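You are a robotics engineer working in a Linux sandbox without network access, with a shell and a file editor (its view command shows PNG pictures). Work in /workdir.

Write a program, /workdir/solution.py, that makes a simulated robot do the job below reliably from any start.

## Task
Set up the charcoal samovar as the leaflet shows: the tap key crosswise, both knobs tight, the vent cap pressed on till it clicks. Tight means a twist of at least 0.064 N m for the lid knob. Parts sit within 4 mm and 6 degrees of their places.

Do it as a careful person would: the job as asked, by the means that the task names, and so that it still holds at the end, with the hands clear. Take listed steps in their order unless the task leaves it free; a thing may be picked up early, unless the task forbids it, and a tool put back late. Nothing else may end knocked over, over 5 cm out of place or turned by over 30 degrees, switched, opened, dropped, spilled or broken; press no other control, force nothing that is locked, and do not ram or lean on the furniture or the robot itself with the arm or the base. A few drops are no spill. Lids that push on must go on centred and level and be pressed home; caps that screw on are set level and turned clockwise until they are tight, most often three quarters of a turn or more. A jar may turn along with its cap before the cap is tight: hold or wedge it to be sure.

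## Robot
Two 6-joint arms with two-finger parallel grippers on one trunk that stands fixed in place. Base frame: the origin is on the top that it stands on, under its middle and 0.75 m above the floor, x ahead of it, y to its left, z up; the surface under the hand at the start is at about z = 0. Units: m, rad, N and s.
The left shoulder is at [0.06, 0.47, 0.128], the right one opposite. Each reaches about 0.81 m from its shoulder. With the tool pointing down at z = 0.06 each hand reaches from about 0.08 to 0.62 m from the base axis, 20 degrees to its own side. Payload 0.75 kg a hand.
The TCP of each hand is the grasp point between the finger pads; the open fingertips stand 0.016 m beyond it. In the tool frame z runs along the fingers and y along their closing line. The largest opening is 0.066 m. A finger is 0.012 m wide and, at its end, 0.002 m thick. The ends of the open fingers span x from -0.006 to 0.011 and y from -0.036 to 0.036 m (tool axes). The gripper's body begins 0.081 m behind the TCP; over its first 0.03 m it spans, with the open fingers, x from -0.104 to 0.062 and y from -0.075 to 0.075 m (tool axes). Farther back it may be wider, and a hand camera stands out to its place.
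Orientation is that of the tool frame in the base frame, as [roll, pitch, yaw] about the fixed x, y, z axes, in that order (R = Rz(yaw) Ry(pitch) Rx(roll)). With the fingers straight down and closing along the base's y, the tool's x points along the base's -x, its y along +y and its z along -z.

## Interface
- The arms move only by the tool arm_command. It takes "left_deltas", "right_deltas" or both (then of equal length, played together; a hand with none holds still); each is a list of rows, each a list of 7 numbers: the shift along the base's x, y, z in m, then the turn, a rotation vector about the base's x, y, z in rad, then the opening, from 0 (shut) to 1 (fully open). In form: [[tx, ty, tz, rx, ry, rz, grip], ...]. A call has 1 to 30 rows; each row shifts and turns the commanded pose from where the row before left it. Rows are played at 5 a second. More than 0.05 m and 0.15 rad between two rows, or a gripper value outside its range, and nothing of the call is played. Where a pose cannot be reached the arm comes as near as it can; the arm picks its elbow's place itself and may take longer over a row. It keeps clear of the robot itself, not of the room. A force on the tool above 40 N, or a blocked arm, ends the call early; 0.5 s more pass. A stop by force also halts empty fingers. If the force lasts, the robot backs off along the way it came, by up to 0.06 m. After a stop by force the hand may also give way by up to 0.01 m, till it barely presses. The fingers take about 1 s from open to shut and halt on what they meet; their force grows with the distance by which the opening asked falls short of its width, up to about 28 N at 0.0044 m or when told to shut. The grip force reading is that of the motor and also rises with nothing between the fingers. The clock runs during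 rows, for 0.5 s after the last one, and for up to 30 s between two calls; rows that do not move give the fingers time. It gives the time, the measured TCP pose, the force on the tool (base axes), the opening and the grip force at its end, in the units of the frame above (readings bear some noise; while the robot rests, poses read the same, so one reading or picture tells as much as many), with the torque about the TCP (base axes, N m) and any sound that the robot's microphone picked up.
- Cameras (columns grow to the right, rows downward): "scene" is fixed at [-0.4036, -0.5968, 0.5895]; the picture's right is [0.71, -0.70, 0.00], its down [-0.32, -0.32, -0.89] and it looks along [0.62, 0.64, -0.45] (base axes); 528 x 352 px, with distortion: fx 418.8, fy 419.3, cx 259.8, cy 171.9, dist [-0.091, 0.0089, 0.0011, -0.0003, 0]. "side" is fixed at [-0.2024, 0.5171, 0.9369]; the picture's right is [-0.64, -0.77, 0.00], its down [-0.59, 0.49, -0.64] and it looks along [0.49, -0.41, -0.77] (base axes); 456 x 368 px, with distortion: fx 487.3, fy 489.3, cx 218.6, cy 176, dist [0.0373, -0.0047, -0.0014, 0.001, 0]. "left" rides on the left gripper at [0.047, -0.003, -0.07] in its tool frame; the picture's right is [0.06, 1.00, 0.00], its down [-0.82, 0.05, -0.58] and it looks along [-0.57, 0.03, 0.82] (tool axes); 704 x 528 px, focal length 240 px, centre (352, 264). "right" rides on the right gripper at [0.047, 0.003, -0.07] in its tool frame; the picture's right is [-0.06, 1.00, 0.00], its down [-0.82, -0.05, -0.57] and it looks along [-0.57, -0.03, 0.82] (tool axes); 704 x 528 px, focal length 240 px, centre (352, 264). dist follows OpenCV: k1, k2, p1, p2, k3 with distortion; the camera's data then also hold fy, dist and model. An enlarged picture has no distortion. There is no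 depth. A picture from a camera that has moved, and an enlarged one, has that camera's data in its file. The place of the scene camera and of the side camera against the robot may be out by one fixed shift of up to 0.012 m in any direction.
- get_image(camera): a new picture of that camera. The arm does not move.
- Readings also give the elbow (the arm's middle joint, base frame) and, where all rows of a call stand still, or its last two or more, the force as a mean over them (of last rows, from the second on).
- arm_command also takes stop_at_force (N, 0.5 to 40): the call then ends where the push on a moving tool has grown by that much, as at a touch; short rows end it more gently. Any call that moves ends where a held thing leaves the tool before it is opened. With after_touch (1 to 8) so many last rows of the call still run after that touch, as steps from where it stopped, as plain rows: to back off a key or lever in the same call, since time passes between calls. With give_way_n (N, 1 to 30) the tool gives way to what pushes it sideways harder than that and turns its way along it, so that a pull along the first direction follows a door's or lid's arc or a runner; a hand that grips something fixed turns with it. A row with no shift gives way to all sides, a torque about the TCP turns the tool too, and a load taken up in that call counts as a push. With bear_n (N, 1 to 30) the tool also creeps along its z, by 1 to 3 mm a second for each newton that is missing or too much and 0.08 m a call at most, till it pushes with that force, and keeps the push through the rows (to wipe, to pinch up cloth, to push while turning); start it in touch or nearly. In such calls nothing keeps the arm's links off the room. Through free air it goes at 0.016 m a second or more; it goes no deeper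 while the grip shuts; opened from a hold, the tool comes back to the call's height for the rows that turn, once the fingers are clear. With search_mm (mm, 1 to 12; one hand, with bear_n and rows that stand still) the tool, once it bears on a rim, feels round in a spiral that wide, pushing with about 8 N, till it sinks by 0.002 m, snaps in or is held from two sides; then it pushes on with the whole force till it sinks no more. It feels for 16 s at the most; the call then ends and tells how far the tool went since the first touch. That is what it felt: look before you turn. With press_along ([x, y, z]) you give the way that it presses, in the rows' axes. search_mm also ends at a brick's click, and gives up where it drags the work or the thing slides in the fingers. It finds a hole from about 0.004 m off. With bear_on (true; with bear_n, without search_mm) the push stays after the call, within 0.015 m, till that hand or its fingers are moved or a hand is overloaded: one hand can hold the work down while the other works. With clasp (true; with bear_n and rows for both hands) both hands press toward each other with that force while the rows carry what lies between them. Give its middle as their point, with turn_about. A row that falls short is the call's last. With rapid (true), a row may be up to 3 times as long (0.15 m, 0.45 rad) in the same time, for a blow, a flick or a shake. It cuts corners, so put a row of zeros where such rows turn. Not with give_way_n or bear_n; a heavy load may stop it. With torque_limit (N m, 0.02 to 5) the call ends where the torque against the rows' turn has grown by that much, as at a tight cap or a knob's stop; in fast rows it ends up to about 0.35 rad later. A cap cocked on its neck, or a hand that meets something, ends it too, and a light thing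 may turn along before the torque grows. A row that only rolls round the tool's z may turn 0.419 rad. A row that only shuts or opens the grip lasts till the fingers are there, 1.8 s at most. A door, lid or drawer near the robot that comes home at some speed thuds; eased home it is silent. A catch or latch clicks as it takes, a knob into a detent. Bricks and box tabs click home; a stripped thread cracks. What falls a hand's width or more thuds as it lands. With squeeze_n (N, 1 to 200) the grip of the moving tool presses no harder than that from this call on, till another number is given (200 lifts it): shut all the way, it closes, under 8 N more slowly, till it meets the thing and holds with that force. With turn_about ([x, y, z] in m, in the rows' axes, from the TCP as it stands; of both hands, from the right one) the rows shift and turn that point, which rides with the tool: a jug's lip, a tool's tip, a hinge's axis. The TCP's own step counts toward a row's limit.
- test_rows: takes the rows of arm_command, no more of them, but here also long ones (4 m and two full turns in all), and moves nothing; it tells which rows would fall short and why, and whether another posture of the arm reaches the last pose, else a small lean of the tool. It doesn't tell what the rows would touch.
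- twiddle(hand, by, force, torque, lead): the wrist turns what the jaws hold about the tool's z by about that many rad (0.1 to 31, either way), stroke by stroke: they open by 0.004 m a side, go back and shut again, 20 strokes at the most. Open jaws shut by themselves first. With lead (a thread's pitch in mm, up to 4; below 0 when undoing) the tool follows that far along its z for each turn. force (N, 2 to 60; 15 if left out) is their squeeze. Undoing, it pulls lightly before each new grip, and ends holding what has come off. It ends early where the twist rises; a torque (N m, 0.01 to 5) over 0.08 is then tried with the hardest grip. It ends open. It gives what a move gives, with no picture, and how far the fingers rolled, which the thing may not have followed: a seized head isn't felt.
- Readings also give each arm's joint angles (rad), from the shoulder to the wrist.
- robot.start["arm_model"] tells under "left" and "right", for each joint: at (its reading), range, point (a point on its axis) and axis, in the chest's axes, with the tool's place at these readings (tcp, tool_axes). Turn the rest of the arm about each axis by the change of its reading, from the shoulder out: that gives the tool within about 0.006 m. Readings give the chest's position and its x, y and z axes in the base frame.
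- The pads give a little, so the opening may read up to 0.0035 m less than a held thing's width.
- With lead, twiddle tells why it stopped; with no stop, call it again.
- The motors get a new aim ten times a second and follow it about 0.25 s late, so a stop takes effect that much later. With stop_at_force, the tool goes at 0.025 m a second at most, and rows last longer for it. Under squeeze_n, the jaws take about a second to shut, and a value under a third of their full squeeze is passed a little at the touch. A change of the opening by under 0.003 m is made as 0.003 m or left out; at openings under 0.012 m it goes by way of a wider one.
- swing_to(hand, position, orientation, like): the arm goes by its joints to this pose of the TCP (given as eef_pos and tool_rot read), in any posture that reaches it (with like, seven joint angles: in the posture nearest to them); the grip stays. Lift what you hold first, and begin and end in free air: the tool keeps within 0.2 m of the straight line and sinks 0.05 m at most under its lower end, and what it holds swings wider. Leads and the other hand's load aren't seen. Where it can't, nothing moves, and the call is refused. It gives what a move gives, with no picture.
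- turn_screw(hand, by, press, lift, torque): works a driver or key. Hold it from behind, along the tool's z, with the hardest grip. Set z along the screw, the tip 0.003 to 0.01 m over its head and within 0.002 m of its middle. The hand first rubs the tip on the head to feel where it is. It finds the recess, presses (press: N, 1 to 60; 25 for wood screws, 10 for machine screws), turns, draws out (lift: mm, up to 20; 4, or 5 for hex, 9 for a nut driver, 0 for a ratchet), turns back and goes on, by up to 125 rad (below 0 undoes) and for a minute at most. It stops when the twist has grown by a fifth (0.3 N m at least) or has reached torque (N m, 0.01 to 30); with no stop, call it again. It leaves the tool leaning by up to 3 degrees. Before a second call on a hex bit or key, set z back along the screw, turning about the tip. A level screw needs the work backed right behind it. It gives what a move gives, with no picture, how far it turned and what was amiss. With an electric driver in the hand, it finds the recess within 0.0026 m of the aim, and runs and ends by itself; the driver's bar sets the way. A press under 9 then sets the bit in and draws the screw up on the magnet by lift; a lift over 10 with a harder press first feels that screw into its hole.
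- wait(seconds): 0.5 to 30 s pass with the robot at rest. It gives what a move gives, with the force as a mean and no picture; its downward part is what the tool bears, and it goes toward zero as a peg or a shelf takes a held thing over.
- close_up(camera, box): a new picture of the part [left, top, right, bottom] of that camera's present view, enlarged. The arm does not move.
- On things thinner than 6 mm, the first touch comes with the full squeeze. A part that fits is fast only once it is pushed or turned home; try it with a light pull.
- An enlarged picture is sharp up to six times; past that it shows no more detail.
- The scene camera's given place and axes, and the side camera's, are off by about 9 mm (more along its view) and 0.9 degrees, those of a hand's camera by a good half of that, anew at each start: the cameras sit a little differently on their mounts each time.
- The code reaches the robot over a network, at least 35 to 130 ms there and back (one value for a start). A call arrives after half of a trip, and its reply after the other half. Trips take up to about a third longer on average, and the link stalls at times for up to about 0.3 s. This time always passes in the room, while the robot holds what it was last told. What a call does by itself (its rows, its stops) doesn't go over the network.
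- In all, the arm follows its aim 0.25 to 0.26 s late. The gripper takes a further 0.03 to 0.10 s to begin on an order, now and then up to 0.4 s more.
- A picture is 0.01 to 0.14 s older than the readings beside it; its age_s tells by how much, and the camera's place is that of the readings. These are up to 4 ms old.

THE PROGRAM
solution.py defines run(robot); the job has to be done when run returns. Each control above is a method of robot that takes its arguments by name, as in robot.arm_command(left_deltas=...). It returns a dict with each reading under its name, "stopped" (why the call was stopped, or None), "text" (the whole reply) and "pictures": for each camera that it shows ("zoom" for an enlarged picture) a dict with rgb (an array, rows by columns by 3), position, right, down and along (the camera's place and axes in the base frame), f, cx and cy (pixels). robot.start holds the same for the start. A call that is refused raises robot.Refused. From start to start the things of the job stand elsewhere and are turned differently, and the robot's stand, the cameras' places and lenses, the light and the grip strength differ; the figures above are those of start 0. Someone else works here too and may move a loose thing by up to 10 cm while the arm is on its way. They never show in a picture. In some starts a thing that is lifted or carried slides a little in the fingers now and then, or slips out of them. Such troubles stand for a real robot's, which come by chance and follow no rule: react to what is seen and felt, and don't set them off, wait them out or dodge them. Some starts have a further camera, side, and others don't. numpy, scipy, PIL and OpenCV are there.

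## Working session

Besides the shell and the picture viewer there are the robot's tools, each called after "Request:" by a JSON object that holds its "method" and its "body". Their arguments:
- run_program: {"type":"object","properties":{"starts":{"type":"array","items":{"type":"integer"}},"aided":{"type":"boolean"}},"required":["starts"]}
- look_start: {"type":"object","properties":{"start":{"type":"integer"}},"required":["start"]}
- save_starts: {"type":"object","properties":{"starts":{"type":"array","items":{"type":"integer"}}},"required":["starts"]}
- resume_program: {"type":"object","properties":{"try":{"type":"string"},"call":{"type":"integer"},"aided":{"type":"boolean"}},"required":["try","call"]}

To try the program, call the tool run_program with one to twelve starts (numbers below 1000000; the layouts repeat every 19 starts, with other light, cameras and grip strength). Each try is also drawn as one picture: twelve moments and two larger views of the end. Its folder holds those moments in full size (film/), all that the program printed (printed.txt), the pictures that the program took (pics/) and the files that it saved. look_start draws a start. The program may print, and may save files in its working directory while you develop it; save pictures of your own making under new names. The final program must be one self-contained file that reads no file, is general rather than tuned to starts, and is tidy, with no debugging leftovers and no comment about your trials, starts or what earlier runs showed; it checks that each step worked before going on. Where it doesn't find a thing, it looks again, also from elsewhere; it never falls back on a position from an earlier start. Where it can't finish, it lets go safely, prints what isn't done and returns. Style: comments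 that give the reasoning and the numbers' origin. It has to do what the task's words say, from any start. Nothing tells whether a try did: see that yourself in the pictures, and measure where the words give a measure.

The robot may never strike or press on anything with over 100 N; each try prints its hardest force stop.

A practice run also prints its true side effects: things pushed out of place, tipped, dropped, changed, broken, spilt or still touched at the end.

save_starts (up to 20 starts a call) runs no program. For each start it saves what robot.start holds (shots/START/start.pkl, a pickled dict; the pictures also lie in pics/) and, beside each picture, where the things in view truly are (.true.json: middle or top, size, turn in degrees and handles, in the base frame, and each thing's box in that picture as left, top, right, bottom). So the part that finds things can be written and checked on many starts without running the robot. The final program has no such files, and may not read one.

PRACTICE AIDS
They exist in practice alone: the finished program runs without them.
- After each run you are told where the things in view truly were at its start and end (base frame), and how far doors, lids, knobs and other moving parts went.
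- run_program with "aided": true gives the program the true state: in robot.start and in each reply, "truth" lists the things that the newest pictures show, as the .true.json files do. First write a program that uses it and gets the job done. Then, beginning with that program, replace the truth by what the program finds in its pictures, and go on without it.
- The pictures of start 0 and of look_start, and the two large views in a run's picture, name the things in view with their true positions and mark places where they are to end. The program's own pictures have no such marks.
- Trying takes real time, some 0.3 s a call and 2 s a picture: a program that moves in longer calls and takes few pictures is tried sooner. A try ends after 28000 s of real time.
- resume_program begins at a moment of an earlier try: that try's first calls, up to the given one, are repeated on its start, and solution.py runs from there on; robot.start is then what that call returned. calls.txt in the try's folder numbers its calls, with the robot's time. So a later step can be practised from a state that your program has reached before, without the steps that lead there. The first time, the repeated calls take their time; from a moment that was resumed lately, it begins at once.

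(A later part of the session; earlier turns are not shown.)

```bash
cd /workdir; echo 205; cat runs/050_start205/printed.txt | tail -20; cat runs/050_start205/log.txt 2>/dev/null | tail; tail -5 runs/050_start205/calls.txt; for s in 192 200 191; do echo "== $s"; grep -a -B9 -A14 -m1 "Mishap" runs/050_start$s/log.txt | cut -c1-150; done
```

```text
205
92 121.4 s test_rows
93 123.7 s arm_command
94 123.8 s get_image
95 124.0 s test_rows
96 128.3 s arm_command
== 192
saved s9 at call 1432 t 2433.1
 recount teapot 0.42
 recount teapot lid 0.4
 inspect crown [208.5 276.3  28.6] 0.37 0.77
crown 62.0 [315.3  74.  217.1] left True 4.12 lean 10.0 [66. 66.]
 sight crown [ 0.2 -0.3  0.1  1.4 -9.7  0. ] 0.85
 at [ 0.2 -0.   0.7 -9.7  2.7  1.3]
 gap 61.5
   # 1469 arm_command stopped in row 5 (left hand): the held thing left the tool; the commanded pose is now the measured one
Mishap: the left arm was stopped: stopped in row 5 (left hand): the held thing left the tool; the commanded pose is now the measured one
review [-0.1  0.2 -1.4 -0.  -0.   7.6] 0.36
 recount teapot 0.42
 recount teapot lid 0.4
 inspect crown [223.4 278.1  40.9] 86.81 0.18
   # 1546 arm_command heard: thud, thud, thud
 inspect crown [175.2 212.   21.6] 17.24 0.11
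 inspect crown [241.2 283.1  44.9] 77.09 0.06
 inspect crown [ 255.4 -510.2   38.3] 79.18 0.05
 inspect crown [176.4 213.6  25.6] 19.91 0.11
 inspect crown [589.5 -48.3  34.6] 39.35 0.15
 inspect crown [ 640.8 -170.6   33.9] 88.74 0.26
Mishap: the crown isn't to be seen
review [-0.3 -0.5  1.2  0.  -0.  -4.6] 0.48
 recount teapot 0.4
== 200
saved s2 at call 296 t 519.0
 recount first knob 0.39
 recount vent cap 0.4
 inspect ring lid [387.1 293.   22.8] 0.23 0.69
ring lid 55.8 [360.9  72.2 187.5] left True 3.32 lean 10.0 [66. 66.]
 sight ring lid [-0.1  0.1 -0.4 -2.6 -3.7  6.2] 0.72
 at [-0.7  0.1  1.1  0.6  3.5 -4.3]
 gap 53.8
   # 338 arm_command stopped in row 5 (left hand): the held thing left the tool; the commanded pose is now the measured one
Mishap: the left arm was stopped: stopped in row 5 (left hand): the held thing left the tool; the commanded pose is now the measured one
review [ 15.1 -15.7  -1.3   0.   -0.  -14.1] 0.12
   # 426 arm_command heard: thud
Mishap: the samovar isn't to be seen
review [-0.2 -0.7 -1.5  0.   0.  -5.3] 0.41
 recount crown 0.41
 recount first knob 0.38
 recount vent cap 0.41
 inspect ring lid [401.5 288.9  41.8] 8.65 0.05
 inspect ring lid [258.5 480.5  23.9] 4.79 0.27
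 inspect ring lid [234.3 207.7  23.9] 13.05 0.06
 inspect ring lid [ 475.8 -501.7   21.4] 14.09 0.04
 inspect ring lid [256.8 469.2  12.8] 1.37 0.21
 inspect ring lid [239.6 190.3  24.5] 13.08 0.06
 inspect ring lid [ 505.1 -487.3   31.6] 14.16 0.03
== 191
check crown [-0.6  0.4  0.4] 0.25 0
Done: put the crown on
saved s10 at call 1407 t 2396.7
 inspect teapot [ 343.8 -217.4   46.7] 0.39 0.65
teapot 53.8 [257.3  30.1 249.1] right True 3.43 lean 30.0 [66. 66.]
 sight teapot [-0.1  0.2  0.   4.5  0.2 -7.2] 0.74
 at [ -0.6   0.7   0.4 -12.3  -7.8   0.9]
 gap 53.1
   # 1442 arm_command stopped in row 5 (right hand): the held thing left the tool; the commanded pose is now the measured one
Mishap: the right arm was stopped: stopped in row 5 (right hand): the held thing left the tool; the commanded pose is now the measured one
review [-0.2  0.1 -0.1  0.  -0.  -2.5] 0.42
 base samovar [ 0.1  0.   0.3 -0.   0.   1.8] 0.76
 locate crown [ 0.   0.2  0.2  2.8  2.9 -0. ] 0.75
check crown [-0.7  0.6  0.3] 0.18 0
 inspect teapot [ 374.  -226.9   57.1] 14.33 0.16
 inspect teapot [ 202.4 -360.7   43.9] 4.0 0.25
 inspect teapot [ -64.9 -162.8   44.1] 9.58 0.04
 inspect teapot [ 559.  -197.7   55.7] 7.63 0.06
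 inspect teapot [ 204.2 -359.3   44.8] 13.46 0.26
 inspect teapot [ -64.1 -157.7   56.8] 15.86 0.07
 inspect teapot [ 511.2 -199.6   57.9] 32.82 0.1
Mishap: the teapot isn't to be seen
review [ 0.2  0.1  0.1  0.  -0.   3.6] 0.41
 base samovar [-0.1 -0.2 -0.4  0.   0.  -1.6] 0.75
```

View /workdir/runs/050_start191/film.png

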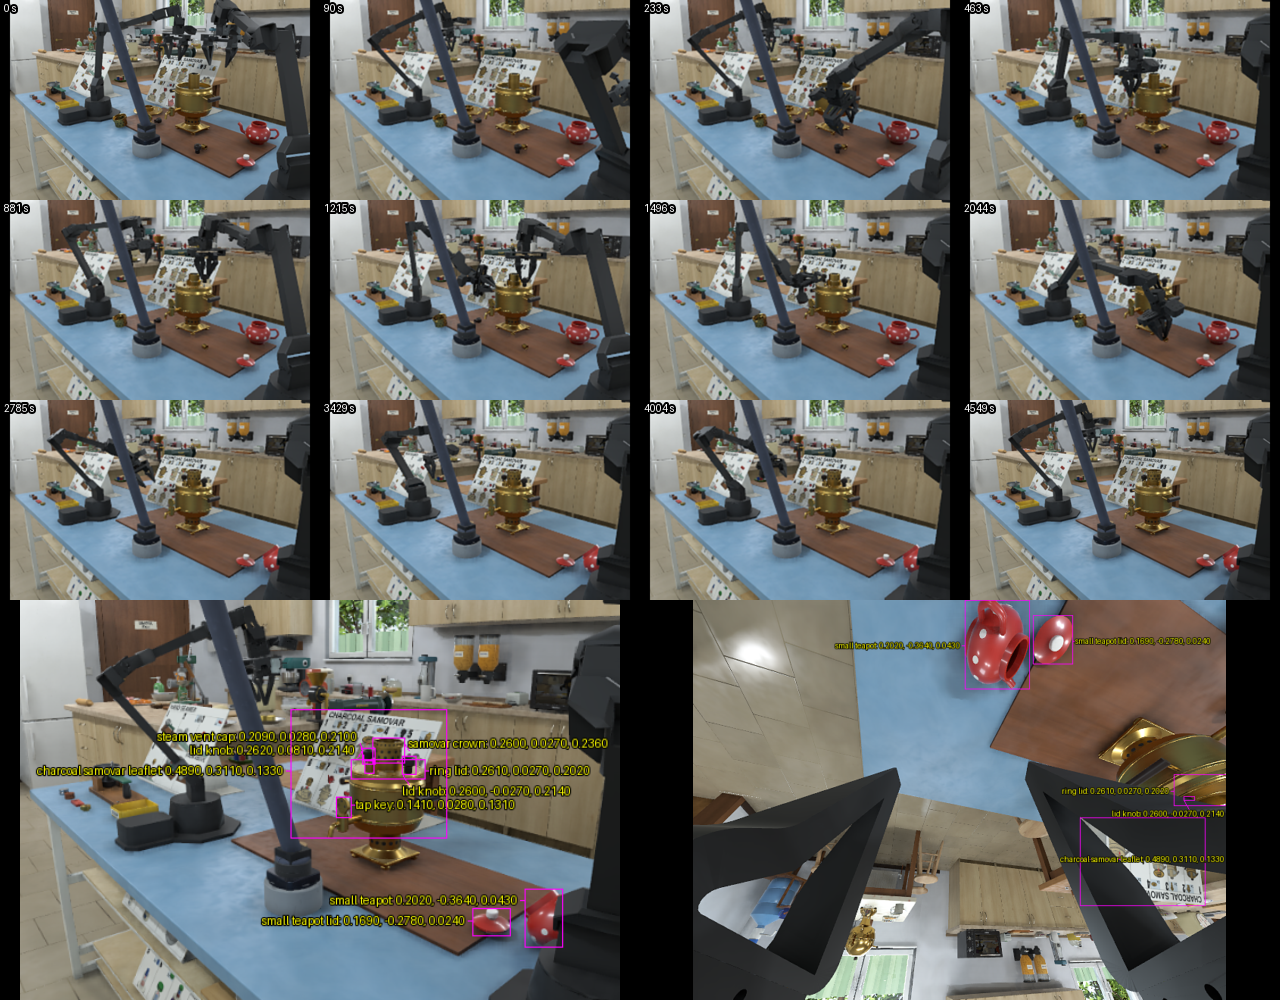

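View /workdir/runs/050_start200/film.png

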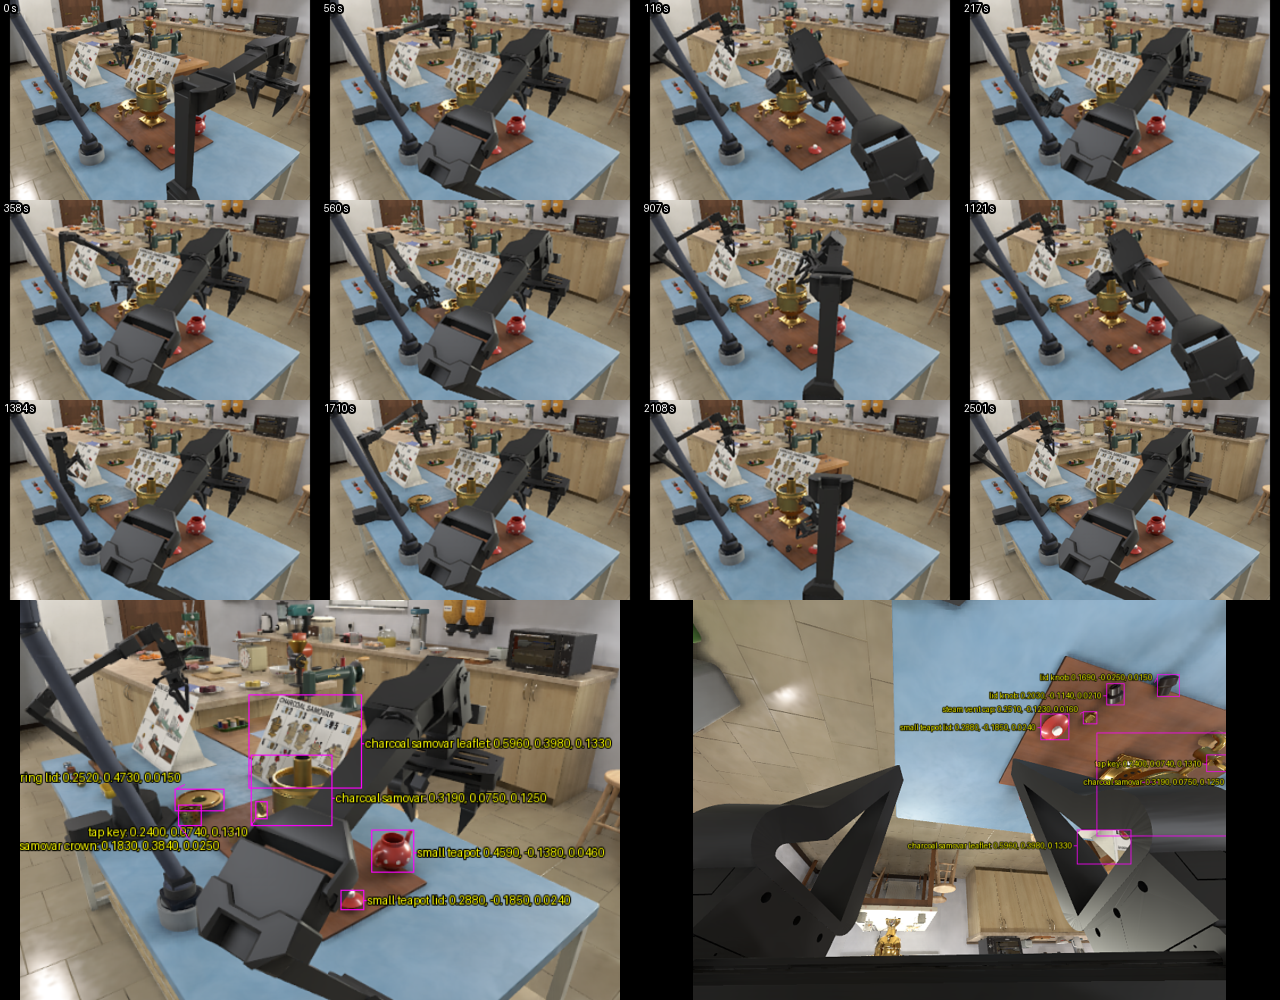

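```bash
cd /workdir; ls; ls runs | tail -20; wc -l src/*.py; cat src/j_job.py
```

```text
build.py
dev
mont.py
pics
runs
shots
solution.py
src
start0
v
045_start42
045_start46
045_start53
046_start0
047_start0
048_start53
049_start72
049_start91
050_start190
050_start191
050_start192
050_start196
050_start197
050_start199
050_start200
050_start201
050_start203
050_start205
050_start207
050_start208
   237 src/a_arm.py
   193 src/b_shapes.py
    87 src/c_parts.py
   164 src/d_motion.py
   386 src/e_vision.py
   119 src/f_world.py
   240 src/g_eyes.py
   247 src/h_plans.py
   291 src/i_hands.py
   189 src/j_job.py
  2153 total


# ---------------------------------------------------------------- the job

KNOBS = [KNOB.at(np.eye(4), "first knob"), KNOB.at(np.eye(4), "second knob")]
LID_TOP = 0.011

# Where each part rests when it is merely set down. A knob then stands 3.5 mm over the lid.
SEATS = {
    KEY.name: Seat(SAMOVAR.name, (-SOCKET, 0, 0.093), 0.024),
    LID.name: Seat(SAMOVAR.name, (0, 0, 0.179), 0.047),
    KNOBS[0].name: Seat(LID.name, (0, -STUD, LID_TOP + 0.0035), 0.007),
    KNOBS[1].name: Seat(LID.name, (0, STUD, LID_TOP + 0.0035), 0.007),
    CAP.name: Seat(LID.name, (-VENT, 0, LID_TOP + 0.0015), 0.0075),
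    CROWN.name: Seat(SAMOVAR.name, (0, 0, 0.208), 0.026),
    POT.name: Seat(CROWN.name, (0, 0, 0.032), 0.007),
    POT_LID.name: Seat(POT.name, (0, 0, 0.0683), 0.0067)}
# Fingers round the key's collar would meet the socket, so they let it slide down the second half of its way.
HALFWAY = Seat(SAMOVAR.name, (-SOCKET, 0, 0.104), 0.013)


class Job:
    """The leaflet's steps, each checked by sight before the next begins."""

    # Well within the 4 mm and 6 degrees that are asked for, and well over what the pictures can be off.
    SHIFT, HEIGHT, TILT, TURN = 2.8 * MM, 3.4 * MM, 3.5 * DEG, 2.5 * DEG

    def __init__(self, body, world):
        self.body, self.world = body, world
        self.eyes = Eyes(body, world)
        self.hands = Hands(body, world, self.eyes)
        self.found = {}  # where each part lay at first
        self.steps = [
            ("find the parts", self.begin, None),
            ("put the tap key in crosswise", self.install, KEY.name),
            ("put the ring lid on", self.install, LID.name),
            ("screw the first knob tight", self.tighten, KNOBS[0].name),
            ("set the ring lid straight", self.install, LID.name),  # it turns a little with each knob
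            ("screw the second knob tight", self.tighten, KNOBS[1].name),
            ("set the ring lid straight again", self.install, LID.name),
            ("press the vent cap on", self.click, CAP.name),
            ("see that the ring lid is still straight", self.close, LID.name),
            ("put the crown on", self.install, CROWN.name),
            ("put the teapot on", self.install, POT.name),
            ("put the teapot's lid on", self.cover, POT_LID.name),
            ("see that the tap key is still crosswise", self.install, KEY.name)]

    def begin(self, _):
        self.eyes.take_stock([LID, CROWN, POT, POT_LID, KEY, *KNOBS, CAP])
        things = self.world.things
        for knob, found in zip(KNOBS, sorted([things[knob.name] for knob in KNOBS], key=lambda knob: knob.middle[1])):
            things[knob.name] = knob.at(found.pose)  # each goes on the stud at its own side
        self.found = {name: thing.pose for name, thing in things.items()}

    def miss(self, name):
        """The pose of a part as seen from its seat; None if it isn't thereabouts."""
        world, seat = self.world, SEATS[name]
        part = world.things[name]
        if part.rough or np.linalg.norm(part.pose[:3, 3] - seat.pose(world)[:3, 3]) > 0.03:
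            return None
        guesses = [part.at(part.pose @ T) for T in about(2, np.arange(0, part.symmetry, 15) * DEG)]
        seen, merit = self.eyes.locate(guesses, seat.base, self.eyes.look_round(part, (40, 25, 25)), spin=True)
        if merit < SURE:
            return None
        world.things[name] = seen
        if seat.base == LID.name:
            # A stud under a part is hidden, but the part shows how far the lid has turned:
            # it can't stand upright within 10 mm of the stud unless it is on it.
            lid = world.things[LID.name]
            place = apply(inv(lid.pose), seen.pose[:3, 3])
            angle = wrap(np.arctan2(place[1], place[0]) - np.arctan2(seat.offset[1], seat.offset[0]))
            if abs(angle) * STUD < 0.0095 and tilt_of(seen.pose) < self.TILT:
                log(' lid turned', angle / DEG)
                world.things[LID.name] = lid.at(lid.pose @ about(2, angle))
        miss = inv(seat.pose(world)) @ seen.pose
        log('check', name, miss[:3, 3] * 1e3, tilt_of(miss) / DEG, 0 if part.round else yaw_of(miss) / DEG)
        return miss

    def flaw(self, name):
        """How far a part is turned from right in its seat; None if it isn't seated."""
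        miss, part = self.miss(name), self.world.things[name]
        if miss is None:
            self.eyes.recount(name)
            self.eyes.find(name)
            miss = self.miss(name)  # it may have slid home after it was let go
        if (miss is not None and np.hypot(*miss[:2, 3]) < self.SHIFT and miss[2, 3] < self.HEIGHT
                and tilt_of(miss) < min(self.TILT, self.SHIFT / part.radius)):
            return 0 if part.round else wrap(yaw_of(miss) * 360 / part.symmetry) * part.symmetry / 360
        return None

    def bring(self, name, seat):
        """Carry a part to a seat, or to a spot on the board if it needs another grasp for that."""
        world, part = self.world, self.world.things[name]
        cornered = part.radius < 0.025 and TRUNK.distance(apply(part.pose, part.skin(3 * MM))).min() < 0
        if cornered and (way := raking(world, part)):  # there the fingers couldn't get well round it
            self.hands.rake(part, *way)
            return
        move, final = plan(world, part, seat.pose(world), seat.rise)
        log(move.part.name, move.width * 1e3, move.goal[:3, 3] * 1e3, move.arm.name, final, move.cost, 'lean', np.arccos(-move.grasp[2, 2]) / DEG, np.array(move.gaps) * 1e3)
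        world.tried.append(move.part.pose @ move.grasp)
        self.hands.carry(move, seat if final else self.rest(move.goal))

    def rest(self, pose):
        return Seat(BOARD.name, (inv(self.world.things[BOARD.name].pose) @ pose)[:3, 3], 0)

    def install(self, name):
        """See to it that a part is in its seat and the right way round."""
        for _ in range(8):
            turned = self.flaw(name)
            if turned is None:
                flat = name == KEY.name and tilt_of(self.world.things[name].pose) > 60 * DEG
                self.bring(name, HALFWAY if flat else SEATS[name])
            elif abs(turned) > self.TURN:
                self.hands.swivel(self.world.things[name], -turned)
            else:
                return
        raise Trouble(f"the {name} doesn't stay in its place")

    def fasten(self, name, height):
        """From now on the part is one with the lid."""
        things = self.world.things
        lid = things[LID.name]
        things[LID.name] = lid.joined(things.pop(name).at(lid.pose @ shift(*SEATS[name].offset[:2], height)))

    def tighten(self, name):
        self.install(name)
        self.hands.screw(self.world.things[name])
        miss = self.miss(name)
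        if miss is None or miss[2, 3] > -0.002:
            raise Trouble(f"the {name} has stopped short of the lid")
        self.fasten(name, LID_TOP)

    def click(self, name):
        self.install(name)
        if not self.body.clicked:
            self.hands.press(self.world.things[name])
        if not self.body.clicked:  # a click can go unheard, but it takes the cap 1 mm lower than it stood
            miss = self.miss(name)
            if miss is None or miss[2, 3] > -0.85 * MM:
                raise Trouble(f"the {name} doesn't click")
        self.fasten(name, LID_TOP + 0.001)

    def close(self, name):
        """From now on the lid is one with the samovar: with its knobs it is the better landmark from above."""
        self.install(name)
        things = self.world.things
        things[SAMOVAR.name] = things[SAMOVAR.name].joined(things.pop(name))

    def cover(self, name):
        """Put the teapot's lid on. If the teapot has turned meanwhile, the lid comes off again to free its neck."""
        self.install(name)
        turned = self.flaw(POT.name)
        if turned is None or abs(turned) > self.TURN + 1.5 * DEG:
            self.bring(name, self.rest(self.found[name]))
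            raise Trouble("the teapot has shifted")

    def attempt(self, step, name):
        """Do a step; after a mishap, look at things afresh and begin it again. Tells if it got done."""
        for tries in range(6):
            try:
                if tries and name:
                    self.hands.let_go()
                    self.eyes.review()
                    base, things = SEATS[name].base, self.world.things
                    if base in SEATS and things[name].middle[2] < things[base].middle[2]:
                        self.install(base)
                step(name)
                return True
            except (Trouble, self.body.robot.Refused) as trouble:
                print("Mishap:", trouble)
        return False

    def work(self, first=0):
        for k, (what, step, name) in list(enumerate(self.steps))[first:]:
            if not self.attempt(step, name):
                print("Not done:", "; ".join(what for what, _, _ in self.steps[k:]))
                with contextlib.suppress(Trouble, self.body.robot.Refused):
                    self.hands.give_up()
                break
            print("Done:", what)
            save(self.body, self.world, f's{k + 1}', found=self.found)
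        for arm in self.body.arms:
            with contextlib.suppress(Trouble, self.body.robot.Refused):
                self.eyes.park(arm)


def run(robot):
    body = Body(Counting(robot))
    Job(body, World(body.arms)).work()
```

```bash
cd /workdir; cat src/a_arm.py src/b_shapes.py src/c_parts.py
```

```text
"""Sets up the charcoal samovar as its leaflet shows.

The arms are soft and read their own place wrongly by degrees, so all is done by sight:

1. Both hand cameras survey the table. Features that their pictures share give the arms' errors.
2. Each part is found by its colour, and measured by fitting its shape to the edges in close-ups.
3. A planner picks the hand and a grasp that suits both where the part lies and where it goes.
   If there is none, the part is set down on the board on the way and taken anew.
4. While one hand holds a part over its seat, the other looks at both from the side.
5. For screwing and pressing, the free hand holds the samovar by a handle.
6. Every step is checked in new close-ups, and begun again if it went wrong.

Units are m, rad and N, except that the sizes of shapes are in mm.
"""

import contextlib
import copy
import itertools

import cv2
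import numpy as np
from scipy.spatial import ConvexHull
from scipy.spatial.transform import Rotation

MM = 1e-3
DEG = np.pi / 180
UP = np.array([0.0, 0.0, 1.0])
DOWN = np.diag([-1.0, 1.0, -1.0, 1.0])  # fingers straight down, closing along y
FULL_GAP = 0.066


class Trouble(Exception):
    """A step went wrong in a way that a fresh look and another try may mend."""


# ---------------------------------------------------------------- poses (4 x 4 matrices)

def shift(*p):
    T = np.eye(4)
    T[:3, 3] = p if len(p) == 3 else p[0]
    return T


def turn(vector):
    T = np.eye(4)
    T[:3, :3] = Rotation.from_rotvec(vector).as_matrix()
    return T


def about(axis, angle):
    """The turn about the x, y or z axis (0, 1, 2); many angles give many poses."""
    angle = np.asarray(angle, float)
    T = np.zeros(angle.shape + (4, 4))
    i, j = (axis + 1) % 3, (axis + 2) % 3
    T[..., axis, axis] = T[..., 3, 3] = 1
    T[..., i, i] = T[..., j, j] = np.cos(angle)
    T[..., j, i], T[..., i, j] = np.sin(angle), -np.sin(angle)
    return T


def inv(T):
    return np.linalg.inv(T)


def apply(T, points):
    return np.asarray(points, float) @ T[:3, :3].T + T[:3, 3]


def unit(v):
    return v / np.maximum(np.linalg.norm(v, axis=-1, keepdims=True), 1e-12)


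def wrap(angle):
    return (angle + np.pi) % (2 * np.pi) - np.pi


def between(A, B):
    """The shift and the rotation vector that take pose A to pose B, in base axes."""
    rotation = Rotation.from_matrix(B[..., :3, :3] @ np.swapaxes(A[..., :3, :3], -1, -2))
    return np.concatenate([B[..., :3, 3] - A[..., :3, 3], rotation.as_rotvec()], -1)


def moved(T, step):
    """The converse of between."""
    return shift(T[:3, 3] + step[:3]) @ turn(step[3:]) @ shift(-T[:3, 3]) @ T


def aligning(a, b):
    """The shortest turn that takes direction a to direction b."""
    axis = np.cross(a, b)
    if np.linalg.norm(axis) < 1e-9:
        axis = np.cross(a, [0.6, 0.8, 0.01])
    return turn(unit(axis) * np.arccos(np.clip(unit(a) @ unit(b), -1, 1)))


def levelled(T, pivot):
    """The pose set upright, about a point given in its own frame."""
    return shift(apply(T, pivot)) @ about(2, yaw_of(T)) @ shift(-pivot)


def tilt_of(T):
    return np.arccos(np.clip(T[2, 2], -1, 1))


def yaw_of(T):
    return np.arctan2(T[1, 0] - T[0, 1], T[0, 0] + T[1, 1])


# ---------------------------------------------------------------- one arm

class Arm:
    """Kinematics of one arm, as its motors read (nominal) and as it truly stands (tool)."""

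    STIFFNESS = np.array([43, 265, 227, 10, 37, 13])  # N m/rad
    # The hand cameras' stated places in the tool frame, with more digits than the data sheet's.
    CAMERA = {"left": shift(0.0473, -0.0028, -0.0700) @ turn([-0.4908, -0.4618, 1.4599]),
              "right": shift(0.0473, 0.0030, -0.0704) @ turn([-0.4695, -0.4983, 1.5747])}

    def __init__(self, name, start):
        self.name = name
        model = start["arm_model"][name]
        joints = [0, 1, 3, 4, 5, 6]  # the third of the seven listed joints is rigid
        point, at = np.array(model["point"]), np.array(model["at"])
        # One arm is the other's mirror image: its waist and both rolls count the other way.
        mirror = np.sign(model["axis"][0][2])
        self.signs = np.array([mirror, 1, 1, mirror, 1, mirror])
        self.mirror = np.where([1, 0, 0, 1, 0, 1], np.sign(point[1][1]), 1)
        self.shoulder = point[1] + start["chest position"]
        upper = point[3] - point[1]
        self.upper = np.linalg.norm(upper)
        self.crank = np.arctan2(upper @ np.cross(model["axis"][1], UP), upper[2]) - at[1]
        self.fore = np.linalg.norm(point[5] - point[3])
        self.hand = np.linalg.norm(model["tcp"] - point[5])
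        # Stay off the stops, and off the straight elbow and wrist, where a pose no longer
        # tells the joints where to go.
        self.low, self.high = (np.array(model["range"])[joints] + [0.09, -0.09]).T
        self.low[2], self.low[4] = self.crank + 0.2, 0.2
        self.errors = np.zeros(17)
        self.cast = np.zeros(3)    # of its camera's colours
        self.read(start)
        self.aim = self.q.copy()   # the joint angles that the motors are told
        self.sure = False          # whether that is known exactly
        self.slack = np.zeros(6)   # where each aim lies in its friction band, -1 to 1
        self.opening = 1.0
        self.held = None

    def chain(self, q):
        """Frames of the elbow, the wrist and the tool for one or many sets of joint angles."""
        q = np.moveaxis(np.asarray(q), -1, 0)
        elbow = (shift(self.shoulder) @ about(2, q[0]) @ about(1, q[1] + self.crank)
                 @ shift(0, 0, self.upper))
        wrist = elbow @ about(1, q[2] - self.crank) @ shift(0, 0, self.fore) @ about(2, q[3])
        return elbow, wrist, wrist @ about(1, q[4]) @ about(2, q[5]) @ shift(0, 0, self.hand)

    def nominal(self, q):
        return self.chain(q)[2]

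    def base(self, errors):
        return (shift(self.shoulder + errors[12:15]) @ turn([*errors[15:17], 0])
                @ shift(-self.shoulder))

    def tool(self, q=None, errors=None):
        """The true tool pose. errors: 6 joint zeros, 6 of the camera's mount, 5 of the base."""
        errors = self.errors if errors is None else errors
        return self.base(errors) @ self.nominal((self.q if q is None else q) + errors[:6])

    def mount(self, errors=None):
        errors = self.errors if errors is None else errors
        return moved(self.CAMERA[self.name], errors[6:12])

    def solve(self, T, spare=0):
        """Joint angles for one or many true tool poses; NaN where a joint is more than spare out of its range."""
        T = inv(self.base(self.errors)) @ T
        x, y, z = np.moveaxis(T[..., :3, 3] - self.hand * T[..., :3, 2] - self.shoulder, -1, 0)
        waist, out = np.arctan2(y, x), np.hypot(x, y)
        cosine = (out ** 2 + z ** 2 - self.upper ** 2 - self.fore ** 2) / (2 * self.upper * self.fore)
        bend = np.arccos(np.clip(cosine, -1, 1))
        lean = np.arctan2(out, z) - np.arctan2(self.fore * np.sin(bend),
                                               self.upper + self.fore * np.cos(bend))
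        M = about(1, -lean - bend) @ about(2, -waist) @ T
        q = np.stack([waist, lean - self.crank, bend + self.crank,
                      np.arctan2(M[..., 1, 2], M[..., 0, 2]), np.arccos(np.clip(M[..., 2, 2], -1, 1)),
                      np.arctan2(M[..., 2, 1], -M[..., 2, 0])], -1) - self.errors[:6]
        return np.where(((q >= self.low - spare) & (q <= self.high + spare)).all(-1, keepdims=True), q, np.nan)

    def fold(self, q):
        """How near the gripper's housing, which stands out to one side, swings to the forearm's axis."""
        back = np.transpose([*itertools.product((-0.055, -0.08, -0.11), (-0.027, 0, 0.027), [self.hand - 0.138])])
        x, y, z = np.moveaxis((about(1, q[..., 4]) @ about(2, q[..., 5]))[..., :3, :3] @ back, -2, 0)
        return np.sqrt(x ** 2 + y ** 2 + np.maximum(z + 0.06, 0) ** 2).min(-1)

    def strain(self, q):
        """A cost for postures that leave a joint too little travel for corrections."""
        return (4 * np.maximum(0, 0.25 - np.minimum(q - self.low, self.high - q)).sum(-1)
                + 100 * np.maximum(0, 0.055 - self.fold(q)))

    def overhang(self, q):
        """How far out from the shoulder the hand's weight hangs."""
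        return np.linalg.norm((apply(self.nominal(q), [0, 0, -0.12]) - self.shoulder)[:2])

    def band(self, q):
        """Half the width of the band in which each joint's friction holds it against its motor (rad).

        Bands and sag were measured by moving the joints to and fro. The shoulder's grow with its load.
        """
        return np.array([2.5, 5.5 + 28 * self.overhang(q), 7, 4, 4.5, 4]) * 1e-3

    def lead(self, q, slack):
        """The aims at which the joints stand at q with this slack."""
        return q + self.band(q) * slack - np.array([0, 60 * self.overhang(q) - 5, 8.5, 0, 0, 0]) * 1e-3

    def gauge(self):
        """Mend the shoulder's slack by how far it lags: its band is wide enough to show that to a third.

        As the elbow straightens, the robot's aims for it scatter, and the shoulder's by half as
        much the other way. That drops out of the sum.
        """
        lag = self.aim - self.lead(self.q, self.slack)
        wrong = (lag[1] + lag[2] / 2) / self.band(self.q)[1]
        self.slack[1] = np.clip(self.slack[1] + wrong - np.clip(wrong, -0.3, 0.3), -1, 1)

    def jacobian(self, q, tail=np.eye(4)):
        return between(self.nominal(q) @ tail, self.nominal(q + 1e-5 * np.eye(6)) @ tail).T / 1e-5

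    def refined(self, q, pose, tail=np.eye(4)):
        """Joint readings come in steps of 1.5 mrad; a reported pose is finer and mends them."""
        weight = np.array([1 / 0.15e-3] * 3 + [1 / 0.4e-3] * 3)
        J = self.jacobian(q, tail) * weight[:, None]
        miss = between(self.nominal(q) @ tail, pose) * weight
        return q + np.linalg.solve(J.T @ J + np.eye(6) / 1e-3 ** 2, J.T @ miss)

    def read(self, reply):
        pose = shift(reply[self.name + "_eef_pos"])
        pose[:3, :3] = Rotation.from_euler("xyz", reply[self.name + "_tool_rot"]).as_matrix()
        self.q = self.refined(np.delete(reply[self.name + "_joint angles"], 2) * self.signs, pose)
        self.gap = reply[self.name + "_finger_gap"]
        self.force = np.linalg.norm(reply[self.name + "_contact_force"])  # up to 15 N of it is friction


# ---------------------------------------------------------------- shapes (their sizes in mm)

def spread(a, b, spacing):
    """Points along the straight pieces from a[i] to b[i], and the piece of each."""
    counts = np.ceil(np.linalg.norm(b - a, axis=1) / spacing).astype(int)
    piece = np.repeat(np.arange(len(a)), counts)
    share = (np.arange(len(piece)) - (np.cumsum(counts) - counts)[piece] + 0.5) / counts[piece]
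    return a[piece] + share[:, None] * (b - a)[piece], piece


def around(r, angle, z):
    return np.stack(np.broadcast_arrays(r * np.cos(angle), r * np.sin(angle), z), -1)


def within(points, centre, radius):
    return (points - centre) ** 2 @ np.ones(3) < radius ** 2


class Turned:
    """A solid of revolution: radius, height, radius, height ... from below, outward and up."""

    def __init__(self, outline, at=np.eye(4), rims=True):
        self.at, self.back = at, inv(at)
        self.outline = outline = np.reshape(outline, (-1, 2)) * MM
        self.normals = unit((np.roll(outline, -1, 0) - outline)[:, ::-1] * [1, -1])
        self.rims = rims
        middle = [0, (outline[:, 1].min() + outline[:, 1].max()) / 2]
        self.centre = apply(at, [0, *middle])
        self.radius = np.linalg.norm(outline - middle, axis=1).max()
        # The signed distance over the half section, as a table.
        self.cell = max(0.12 * MM, self.radius / 500)
        self.corner = np.array([0, outline[:, 1].min() - 0.02])
        self.last = ((outline.max(0) + 0.02 - self.corner) / self.cell).astype(int)
        filled = cv2.fillPoly(np.zeros(self.last[::-1] + 1, np.uint8),
                              [np.rint((outline - self.corner) / self.cell).astype(np.int32)], 1)
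        self.table = self.cell * (cv2.distanceTransform(1 - filled, cv2.DIST_L2, 0)
                                  - cv2.distanceTransform(filled, cv2.DIST_L2, 0))

    def placed(self, T):
        twin = copy.copy(self)
        twin.at, twin.back, twin.centre = T @ self.at, inv(T @ self.at), apply(T, self.centre)
        return twin

    def distance(self, points):
        p = apply(self.back, points)
        r, z = np.hypot(p[..., 0], p[..., 1]) / self.cell, (p[..., 2] - self.corner[1]) / self.cell
        column, row = np.minimum(r, self.last[0]), np.clip(z, 0, self.last[1])
        return (self.table[(row + 0.5).astype(int), (column + 0.5).astype(int)]
                + np.hypot(r - column, z - row) * self.cell)

    def circles(self, outline, spacing):
        angle, ring = spread(np.zeros((len(outline), 1)), 2 * np.pi * outline[:, :1], spacing)
        return angle[:, 0] / outline[ring, 0], ring

    def skin(self, spacing):
        outline = np.vstack([self.outline, spread(self.outline, np.roll(self.outline, -1, 0), spacing)[0]])
        angle, ring = self.circles(outline, spacing)
        return apply(self.at, around(outline[ring, 0], angle, outline[ring, 1]))

    def pieces(self):
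        """Sets of points whose convex hulls together cover the solid."""
        rings = apply(self.at, around(self.outline[:, :1], np.arange(16) * np.pi / 8, self.outline[:, 1:]))
        return np.hstack([rings, np.roll(rings, -1, 0)])[self.normals[:, 0] > 0]

    def edges(self, eye, spacing):
        """Points and directions of the creases, and of the outline as seen from the eye."""
        eye, outline, normals = apply(self.back, eye), self.outline, self.normals
        away, bearing = np.hypot(*eye[:2]) + 1e-9, np.arctan2(eye[1], eye[0])
        angle, ring = self.circles(outline, spacing)
        sight = np.c_[away * np.cos(angle - bearing), np.full(len(ring), eye[2])] - outline[ring]
        facing = [(sight * n).sum(1) > 0 for n in (normals[ring], normals[ring - 1])]
        crease = (normals[ring] * normals[ring - 1]).sum(1) < np.cos(35 * DEG)
        keep = ((facing[0] != facing[1]) | (crease & facing[0])) & self.rims
        points = [around(outline[ring, 0], angle, outline[ring, 1])[keep]]
        ways = [around(1, angle + np.pi / 2, 0)[keep]]
        # A cone's outline is the two lines along which the line of sight grazes it.
        place, side = spread(outline, np.roll(outline, -1, 0), spacing)
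        n = normals[side]
        cosine = ((place * n).sum(1) - n[:, 1] * eye[2]) / (n[:, 0] * away + 1e-12)
        keep = (abs(cosine) < 1) & (place[:, 0] > 0)
        for sign in (-1, 1):
            angle = bearing + sign * np.arccos(cosine[keep])
            points.append(around(place[keep, 0], angle, place[keep, 1]))
            ways.append(around(-n[keep, 1], angle, n[keep, 0]))
        return apply(self.at, np.vstack(points)), np.vstack(ways) @ self.at[:3, :3].T


class Hull:
    """The convex solid round some corners."""

    def __init__(self, corners):
        corners = np.array(corners, float) * MM
        hull = ConvexHull(corners)
        self.planes = np.unique(hull.equations.round(6), axis=0)
        self.centre = (corners.min(0) + corners.max(0)) / 2
        self.radius = np.linalg.norm(corners - self.centre, axis=1).max()
        ends = [np.delete(hull.simplices[face], k)
                for face, k in itertools.product(range(len(hull.simplices)), range(3))
                if face < hull.neighbors[face, k]
                and hull.equations[face, :3] @ hull.equations[hull.neighbors[face, k], :3] < 0.98]
        self.ends = corners[np.transpose(ends)]

    def distance(self, points):
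        return (self.planes[:, :3] @ points.reshape(-1, 3).T + self.planes[:, 3:]).max(0).reshape(points.shape[:-1])

    def skin(self, spacing):
        return np.vstack([spread(*self.ends, spacing)[0], np.unique(np.vstack(self.ends), axis=0)])

    def pieces(self):
        return [self.skin(0.02)]

    def edges(self, eye, spacing):
        points, piece = spread(*self.ends, spacing)
        return points, unit(self.ends[1] - self.ends[0])[piece]


def block(x, y, z):
    return Hull(list(itertools.product(x, y, z)))


def pipe(radius, *course):
    """Round bars from each point of the course to the next."""
    course = np.array(course, float)
    return [Turned([0, 0, radius, 0, radius, length, 0, length], shift(a * MM) @ aligning(UP, b - a), False)
            for a, b, length in zip(course, course[1:], np.linalg.norm(np.diff(course, axis=0), axis=1))]


class Thing:
    """Some solids with a pose. Its z is its axis, from its underside up."""

    def __init__(self, name, solids, colour=None, tilts=(0,), grips=(), symmetry=15):
        self.name, self.solids, self.pose = name, solids, np.eye(4)
        self.colour = colour
        self.tilts = np.array(tilts) * DEG  # at which it can lie on a table
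        self.grips = grips                  # each: height and width (mm), cost, and the bearings if not all will do
        self.symmetry = symmetry            # it looks the same after a turn of so many degrees
        self.round, self.skins = len(solids) == 1, {}
        self.rough = False                  # only its place is known, not how it lies
        self.centre = max(solids, key=lambda solid: solid.radius).centre
        self.radius = max(np.linalg.norm(s.centre - self.centre) + s.radius for s in solids)

    def at(self, pose, name=None, rough=False):
        twin = copy.copy(self)
        twin.pose, twin.name, twin.rough = pose, name or self.name, rough
        return twin

    def joined(self, part):
        """The thing with a part made fast on it as it stands."""
        solids = self.solids + [solid.placed(inv(self.pose) @ part.pose) for solid in part.solids]
        return Thing(self.name, solids, self.colour, self.tilts / DEG, self.grips, self.symmetry).at(self.pose)

    @property
    def middle(self):
        return apply(self.pose, self.centre)

    def skin(self, spacing):
        if spacing not in self.skins:
            self.skins[spacing] = np.vstack([solid.skin(spacing) for solid in self.solids])
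        return self.skins[spacing]

    def distance(self, points, limit=0.06):
        """Signed distances of some points from the thing, as far as they are below the limit."""
        if self.rough:
            return np.minimum(np.linalg.norm(points - self.middle, axis=1) - self.radius, limit)
        result = np.full(len(points), float(limit))
        near = np.flatnonzero(within(points, self.middle, self.radius + limit))
        local = apply(inv(self.pose), points[near])
        for solid in self.solids if len(near) else []:
            close = within(local, solid.centre, solid.radius + limit)
            result[near[close]] = np.minimum(result[near[close]], solid.distance(local[close]))
        return result

    def hides(self, points, eye, margin=-0.3 * MM):
        """Which of the points does the thing, grown by the margin, hide from the eye?"""
        back = inv(self.pose)
        points, eye = apply(back, points), apply(back, eye)
        length = np.linalg.norm(eye - points, axis=1)
        way = (eye - points) / length[:, None]
        hidden = np.zeros(len(points), bool)
        for solid in self.solids:
            nearest = ((solid.centre - points) * way).sum(1)
            chord = (solid.radius + max(margin, 0)) ** 2 - ((solid.centre - points) ** 2).sum(1) + nearest ** 2
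            chord = np.sqrt(np.maximum(chord, 0))
            rays = np.flatnonzero(~hidden & (chord > 0) & (nearest + chord > 0) & (nearest - chord < length))
            if len(rays):
                first = np.maximum(nearest - chord, 0.6 * MM)[rays, None]
                last = np.minimum(nearest + chord, length - 0.02)[rays, None]
                steps = np.linspace(0, 1, int(min(solid.radius / MM + 8, 48))) ** 1.5
                along = (first + (last - first) * steps)[..., None] * way[rays, None]
                hidden[rays] = (solid.distance(points[rays, None] + along) < margin).any(1)
        return hidden


# ---------------------------------------------------------------- the parts and the robot
# All sizes were measured in close-ups from the calibrated hand cameras. In the finished samovar
# every part stands upright with its frame parallel to the samovar's, whose tap points along -x.

STUD = 0.054    # the studs stand this far to either side of the chimney,
VENT = 0.0513   # the vent this far toward the tap,
SOCKET = 0.120  # and the tap's socket this far out

BRASS, RED, BLACK = range(3)

BOARD_HALF = np.array([0.15, 0.31])
BOARD = Thing("board", [block(*np.outer(BOARD_HALF / MM, (-1, 1)), (-8, 0))])
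STAND = Thing("key stand", [Turned([7.5, 0, 19, 0, 19, 24.5, 18, 25.5, 7.5, 25.5], shift(-0.095, 0.125, 0))])
SAMOVAR = Thing("samovar", [
    Turned([0, 12, 46.5, 12, 31.4, 28, 31.4, 52, 34, 58, 49, 67, 63, 78, 70.5, 86, 75, 92, 75, 93.5,
            76.3, 95, 75, 96.5, 75, 162.5, 76.3, 164, 75, 165.5, 75, 169.5, 70.8, 177, 71.5, 178, 71.5, 187,
            66.3, 187, 66.3, 179.5, 71, 168, 71, 100, 50, 70, 21.7, 70, 21.7, 233, 20.5, 234, 18, 234,
            18, 100, 0, 100]),
    Turned([0, 85, 9, 85, 11.8, 89, 11.8, 117, 8.6, 117, 7.3, 115.5, 7.3, 92, 0, 92], shift(-SOCKET, 0, 0)),
    block((-51, 51), (-51, 51), (9, 14)),
    *[bar for x in (-45, 45) for y in (-45, 45) for bar in pipe(9, (x, y, 0), (x, y, 9))],
    *pipe(7, (-73, 0, 103), (-109, 0, 103)), *pipe(5, (-130, 0, 103), (-147, 0, 99), (-153, 0, 79)),
    *[bar for side in (-1, 1) for bar in pipe(8, (-30, 104 * side, 152), (30, 104 * side, 152))],
    *[bar for side in (-1, 1) for x in (-25, 25) for bar in pipe(3, (x, 70 * side, 152), (x, 98 * side, 152))]],
    BRASS)
HANDLE = Thing("handle", pipe(8, (0, 0, 0), (0, 0, 60)), grips=[(30, 16, 0)])
KEY = Thing("tap key", [
    Turned([0, 0, 7, 0, 7, 23, 11, 23, 11, 27, 0, 27]),
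    Hull([(x, side * y, z) for x in (-2.75, 2.75) for side in (-1, 1)
          for y, z in ((5, 27), (18, 43), (14, 55), (0, 61))])], 
    BRASS, (0, 103), [(46, 5.5, 0, 90, 270), (24.5, 22, 4), (9, 14, 5)], 180)  # blade; if it lies flat, collar or stem
LID = Thing("ring lid", [
    Turned([23, 8, 62, 8, 62, 0, 65, 0, 65, 8, 73.9, 8, 73.9, 9.4, 72.3, 11, 69, 11, 68, 11.7, 67, 11, 37, 11,
            36, 11.7, 35, 11, 27.9, 11, 27.9, 27.8, 27, 28.7, 23, 28.7]),
    *[Turned([0, 11, 2.5, 11, 2.5, 20.4, 1.4, 21.6, 0, 21.6], shift(0, y, 0)) for y in (STUD, -STUD)],
    Turned([0, 11, 4, 11, 4, 18.9, 2.6, 20.3, 0, 20.3], shift(-VENT, 0, 0))], 
    BRASS, (0, 7), [(22, 55.8, 0)], 360)
KNOB = Thing("knob", [Turned([3.6, 0, 8, 0, 8, 12.9, 12.5, 16.6, 12.5, 27.4, 5.8, 32.1, 0, 32.1, 0, 14, 3.2, 14])],
             BLACK, (0, 79, 92, 105, 180), [(23, 25, 0), (5, 16, 4)])
CAP = Thing("vent cap", [Turned([5.3, 0, 8.45, 0, 8.45, 14.7, 3.1, 18, 3.5, 21, 2.7, 22, 0, 22, 0, 12, 4.4, 12,
                                 4.4, 0.7])], BRASS, (0, 78, 90, 102), [(10, 16.9, 0), (13.5, 16.9, 2)])
CROWN = Thing("crown", [
    Turned([22.8, 0, 27.3, 0, 27.3, 27, 31, 29, 31, 38.9, 28.7, 38.9, 27.8, 38, 27.8, 32, 22.8, 32])],
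    BRASS, (0, 14, 85, 180), [(34, 62, 0), (16, 54.6, 0)])
POT = Thing("teapot", [
    Turned([0, 0, 25.6, 0, 25.6, 6.4, 35, 11.5, 41.5, 19, 45, 33, 43, 45.5, 37.4, 56.5, 26.9, 64.5, 26.9, 75,
            23, 75, 23, 60, 0, 60]),
    *pipe(3.4, (0, -34.5, 53.5), (0, -60.6, 59), (0, -70.7, 43), (0, -59, 24.2), (0, -41, 23)),
    *pipe(5.5, (0, 40, 28.7), (0, 56.3, 35.2), (0, 62, 54.5), (0, 71.3, 65.7))],
    RED, (0, 12), [(71.5, 53.8, 0)], 360)
POT_LID = Thing("teapot lid", [
    Turned([0, 0, 21.8, 0, 21.8, 6.7, 28.2, 6.7, 28.2, 9.2, 18, 14.3, 6, 16.3, 9, 20.4, 9, 28.6, 5.5, 31, 0, 31])],
    RED, (0, 18, 132), [(25, 18, 0)])

# One finger from its pad's plane outward, and the rest of the hand, in the tool frame.
FINGER = Thing("finger", [Hull([(x, y, z) for z, xs, ys in (
    (16, (-3.5, 8.5), (0, 2)), (0, (-8, 12), (0, 9)), (-25, (-18, 21), (3, 22)), (-45, (-27, 30), (4, 26)),
    (-70, (-20, 22), (4, 24))) for x in xs for y in ys])])
FINGERS = (FINGER, Thing("finger", [Hull(np.vstack(FINGER.solids[0].ends) / MM * [1, -1, 1])]))
PALM = Thing("palm", [block((-35, 25), (-75, 75), (-95, -70)), block((-110, 0), (-27, 27), (-138, -88)),
                      block((30, 62), (-22, 22), (-100, -74)), block((-35, 35), (-35, 35), (-215, -95))])
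LINK = Thing("arm", pipe(32, (0, 0, -320), (0, 0, 20)))  # upper arm or forearm, back from its far joint
ARM_FOOT = Thing("arm foot", [Turned([0, -128, 105, -128, 105, -50, 60, -40, 60, 35, 0, 35])])
TRUNK = Thing("trunk", [Turned([0, 0, 50, 0, 50, 45, 47, 62, 33, 64, 33, 100, 0, 100]),
                        *pipe(20, (0, 0, 60), (-200, 0, 710))])  # with the 5 mm that the robot keeps free
FINGER_POINTS = [finger.skin(4 * MM) for finger in FINGERS]
PALM_POINTS = PALM.skin(14 * MM)


def finger_points(gap):
    return np.vstack([FINGER_POINTS[0] + [0, gap / 2, 0], FINGER_POINTS[1] - [0, gap / 2, 0]])


def leeway(arm, aims, gap):
    """How much nearer to its trunk the robot would let the hand come. It goes by the aims, errors and all."""
    points = np.vstack([finger_points(gap), PALM_POINTS])
    return np.array([TRUNK.distance(apply(pose, points), 0.02).min() - 2.5 * MM if np.hypot(*pose[:2, 3]) < 0.25
                     else 0.02 for pose in arm.nominal(aims)])


def arm_things(arm, q, gap):
    """The arm as things that block a way or a view, fingers first."""
    elbow, wrist, tool = arm.base(arm.errors) @ arm.chain(q + arm.errors[:6])
    return [FINGERS[0].at(tool @ shift(0, gap / 2, 0)), FINGERS[1].at(tool @ shift(0, -gap / 2, 0)),
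            PALM.at(tool), LINK.at(wrist), LINK.at(elbow)]
```

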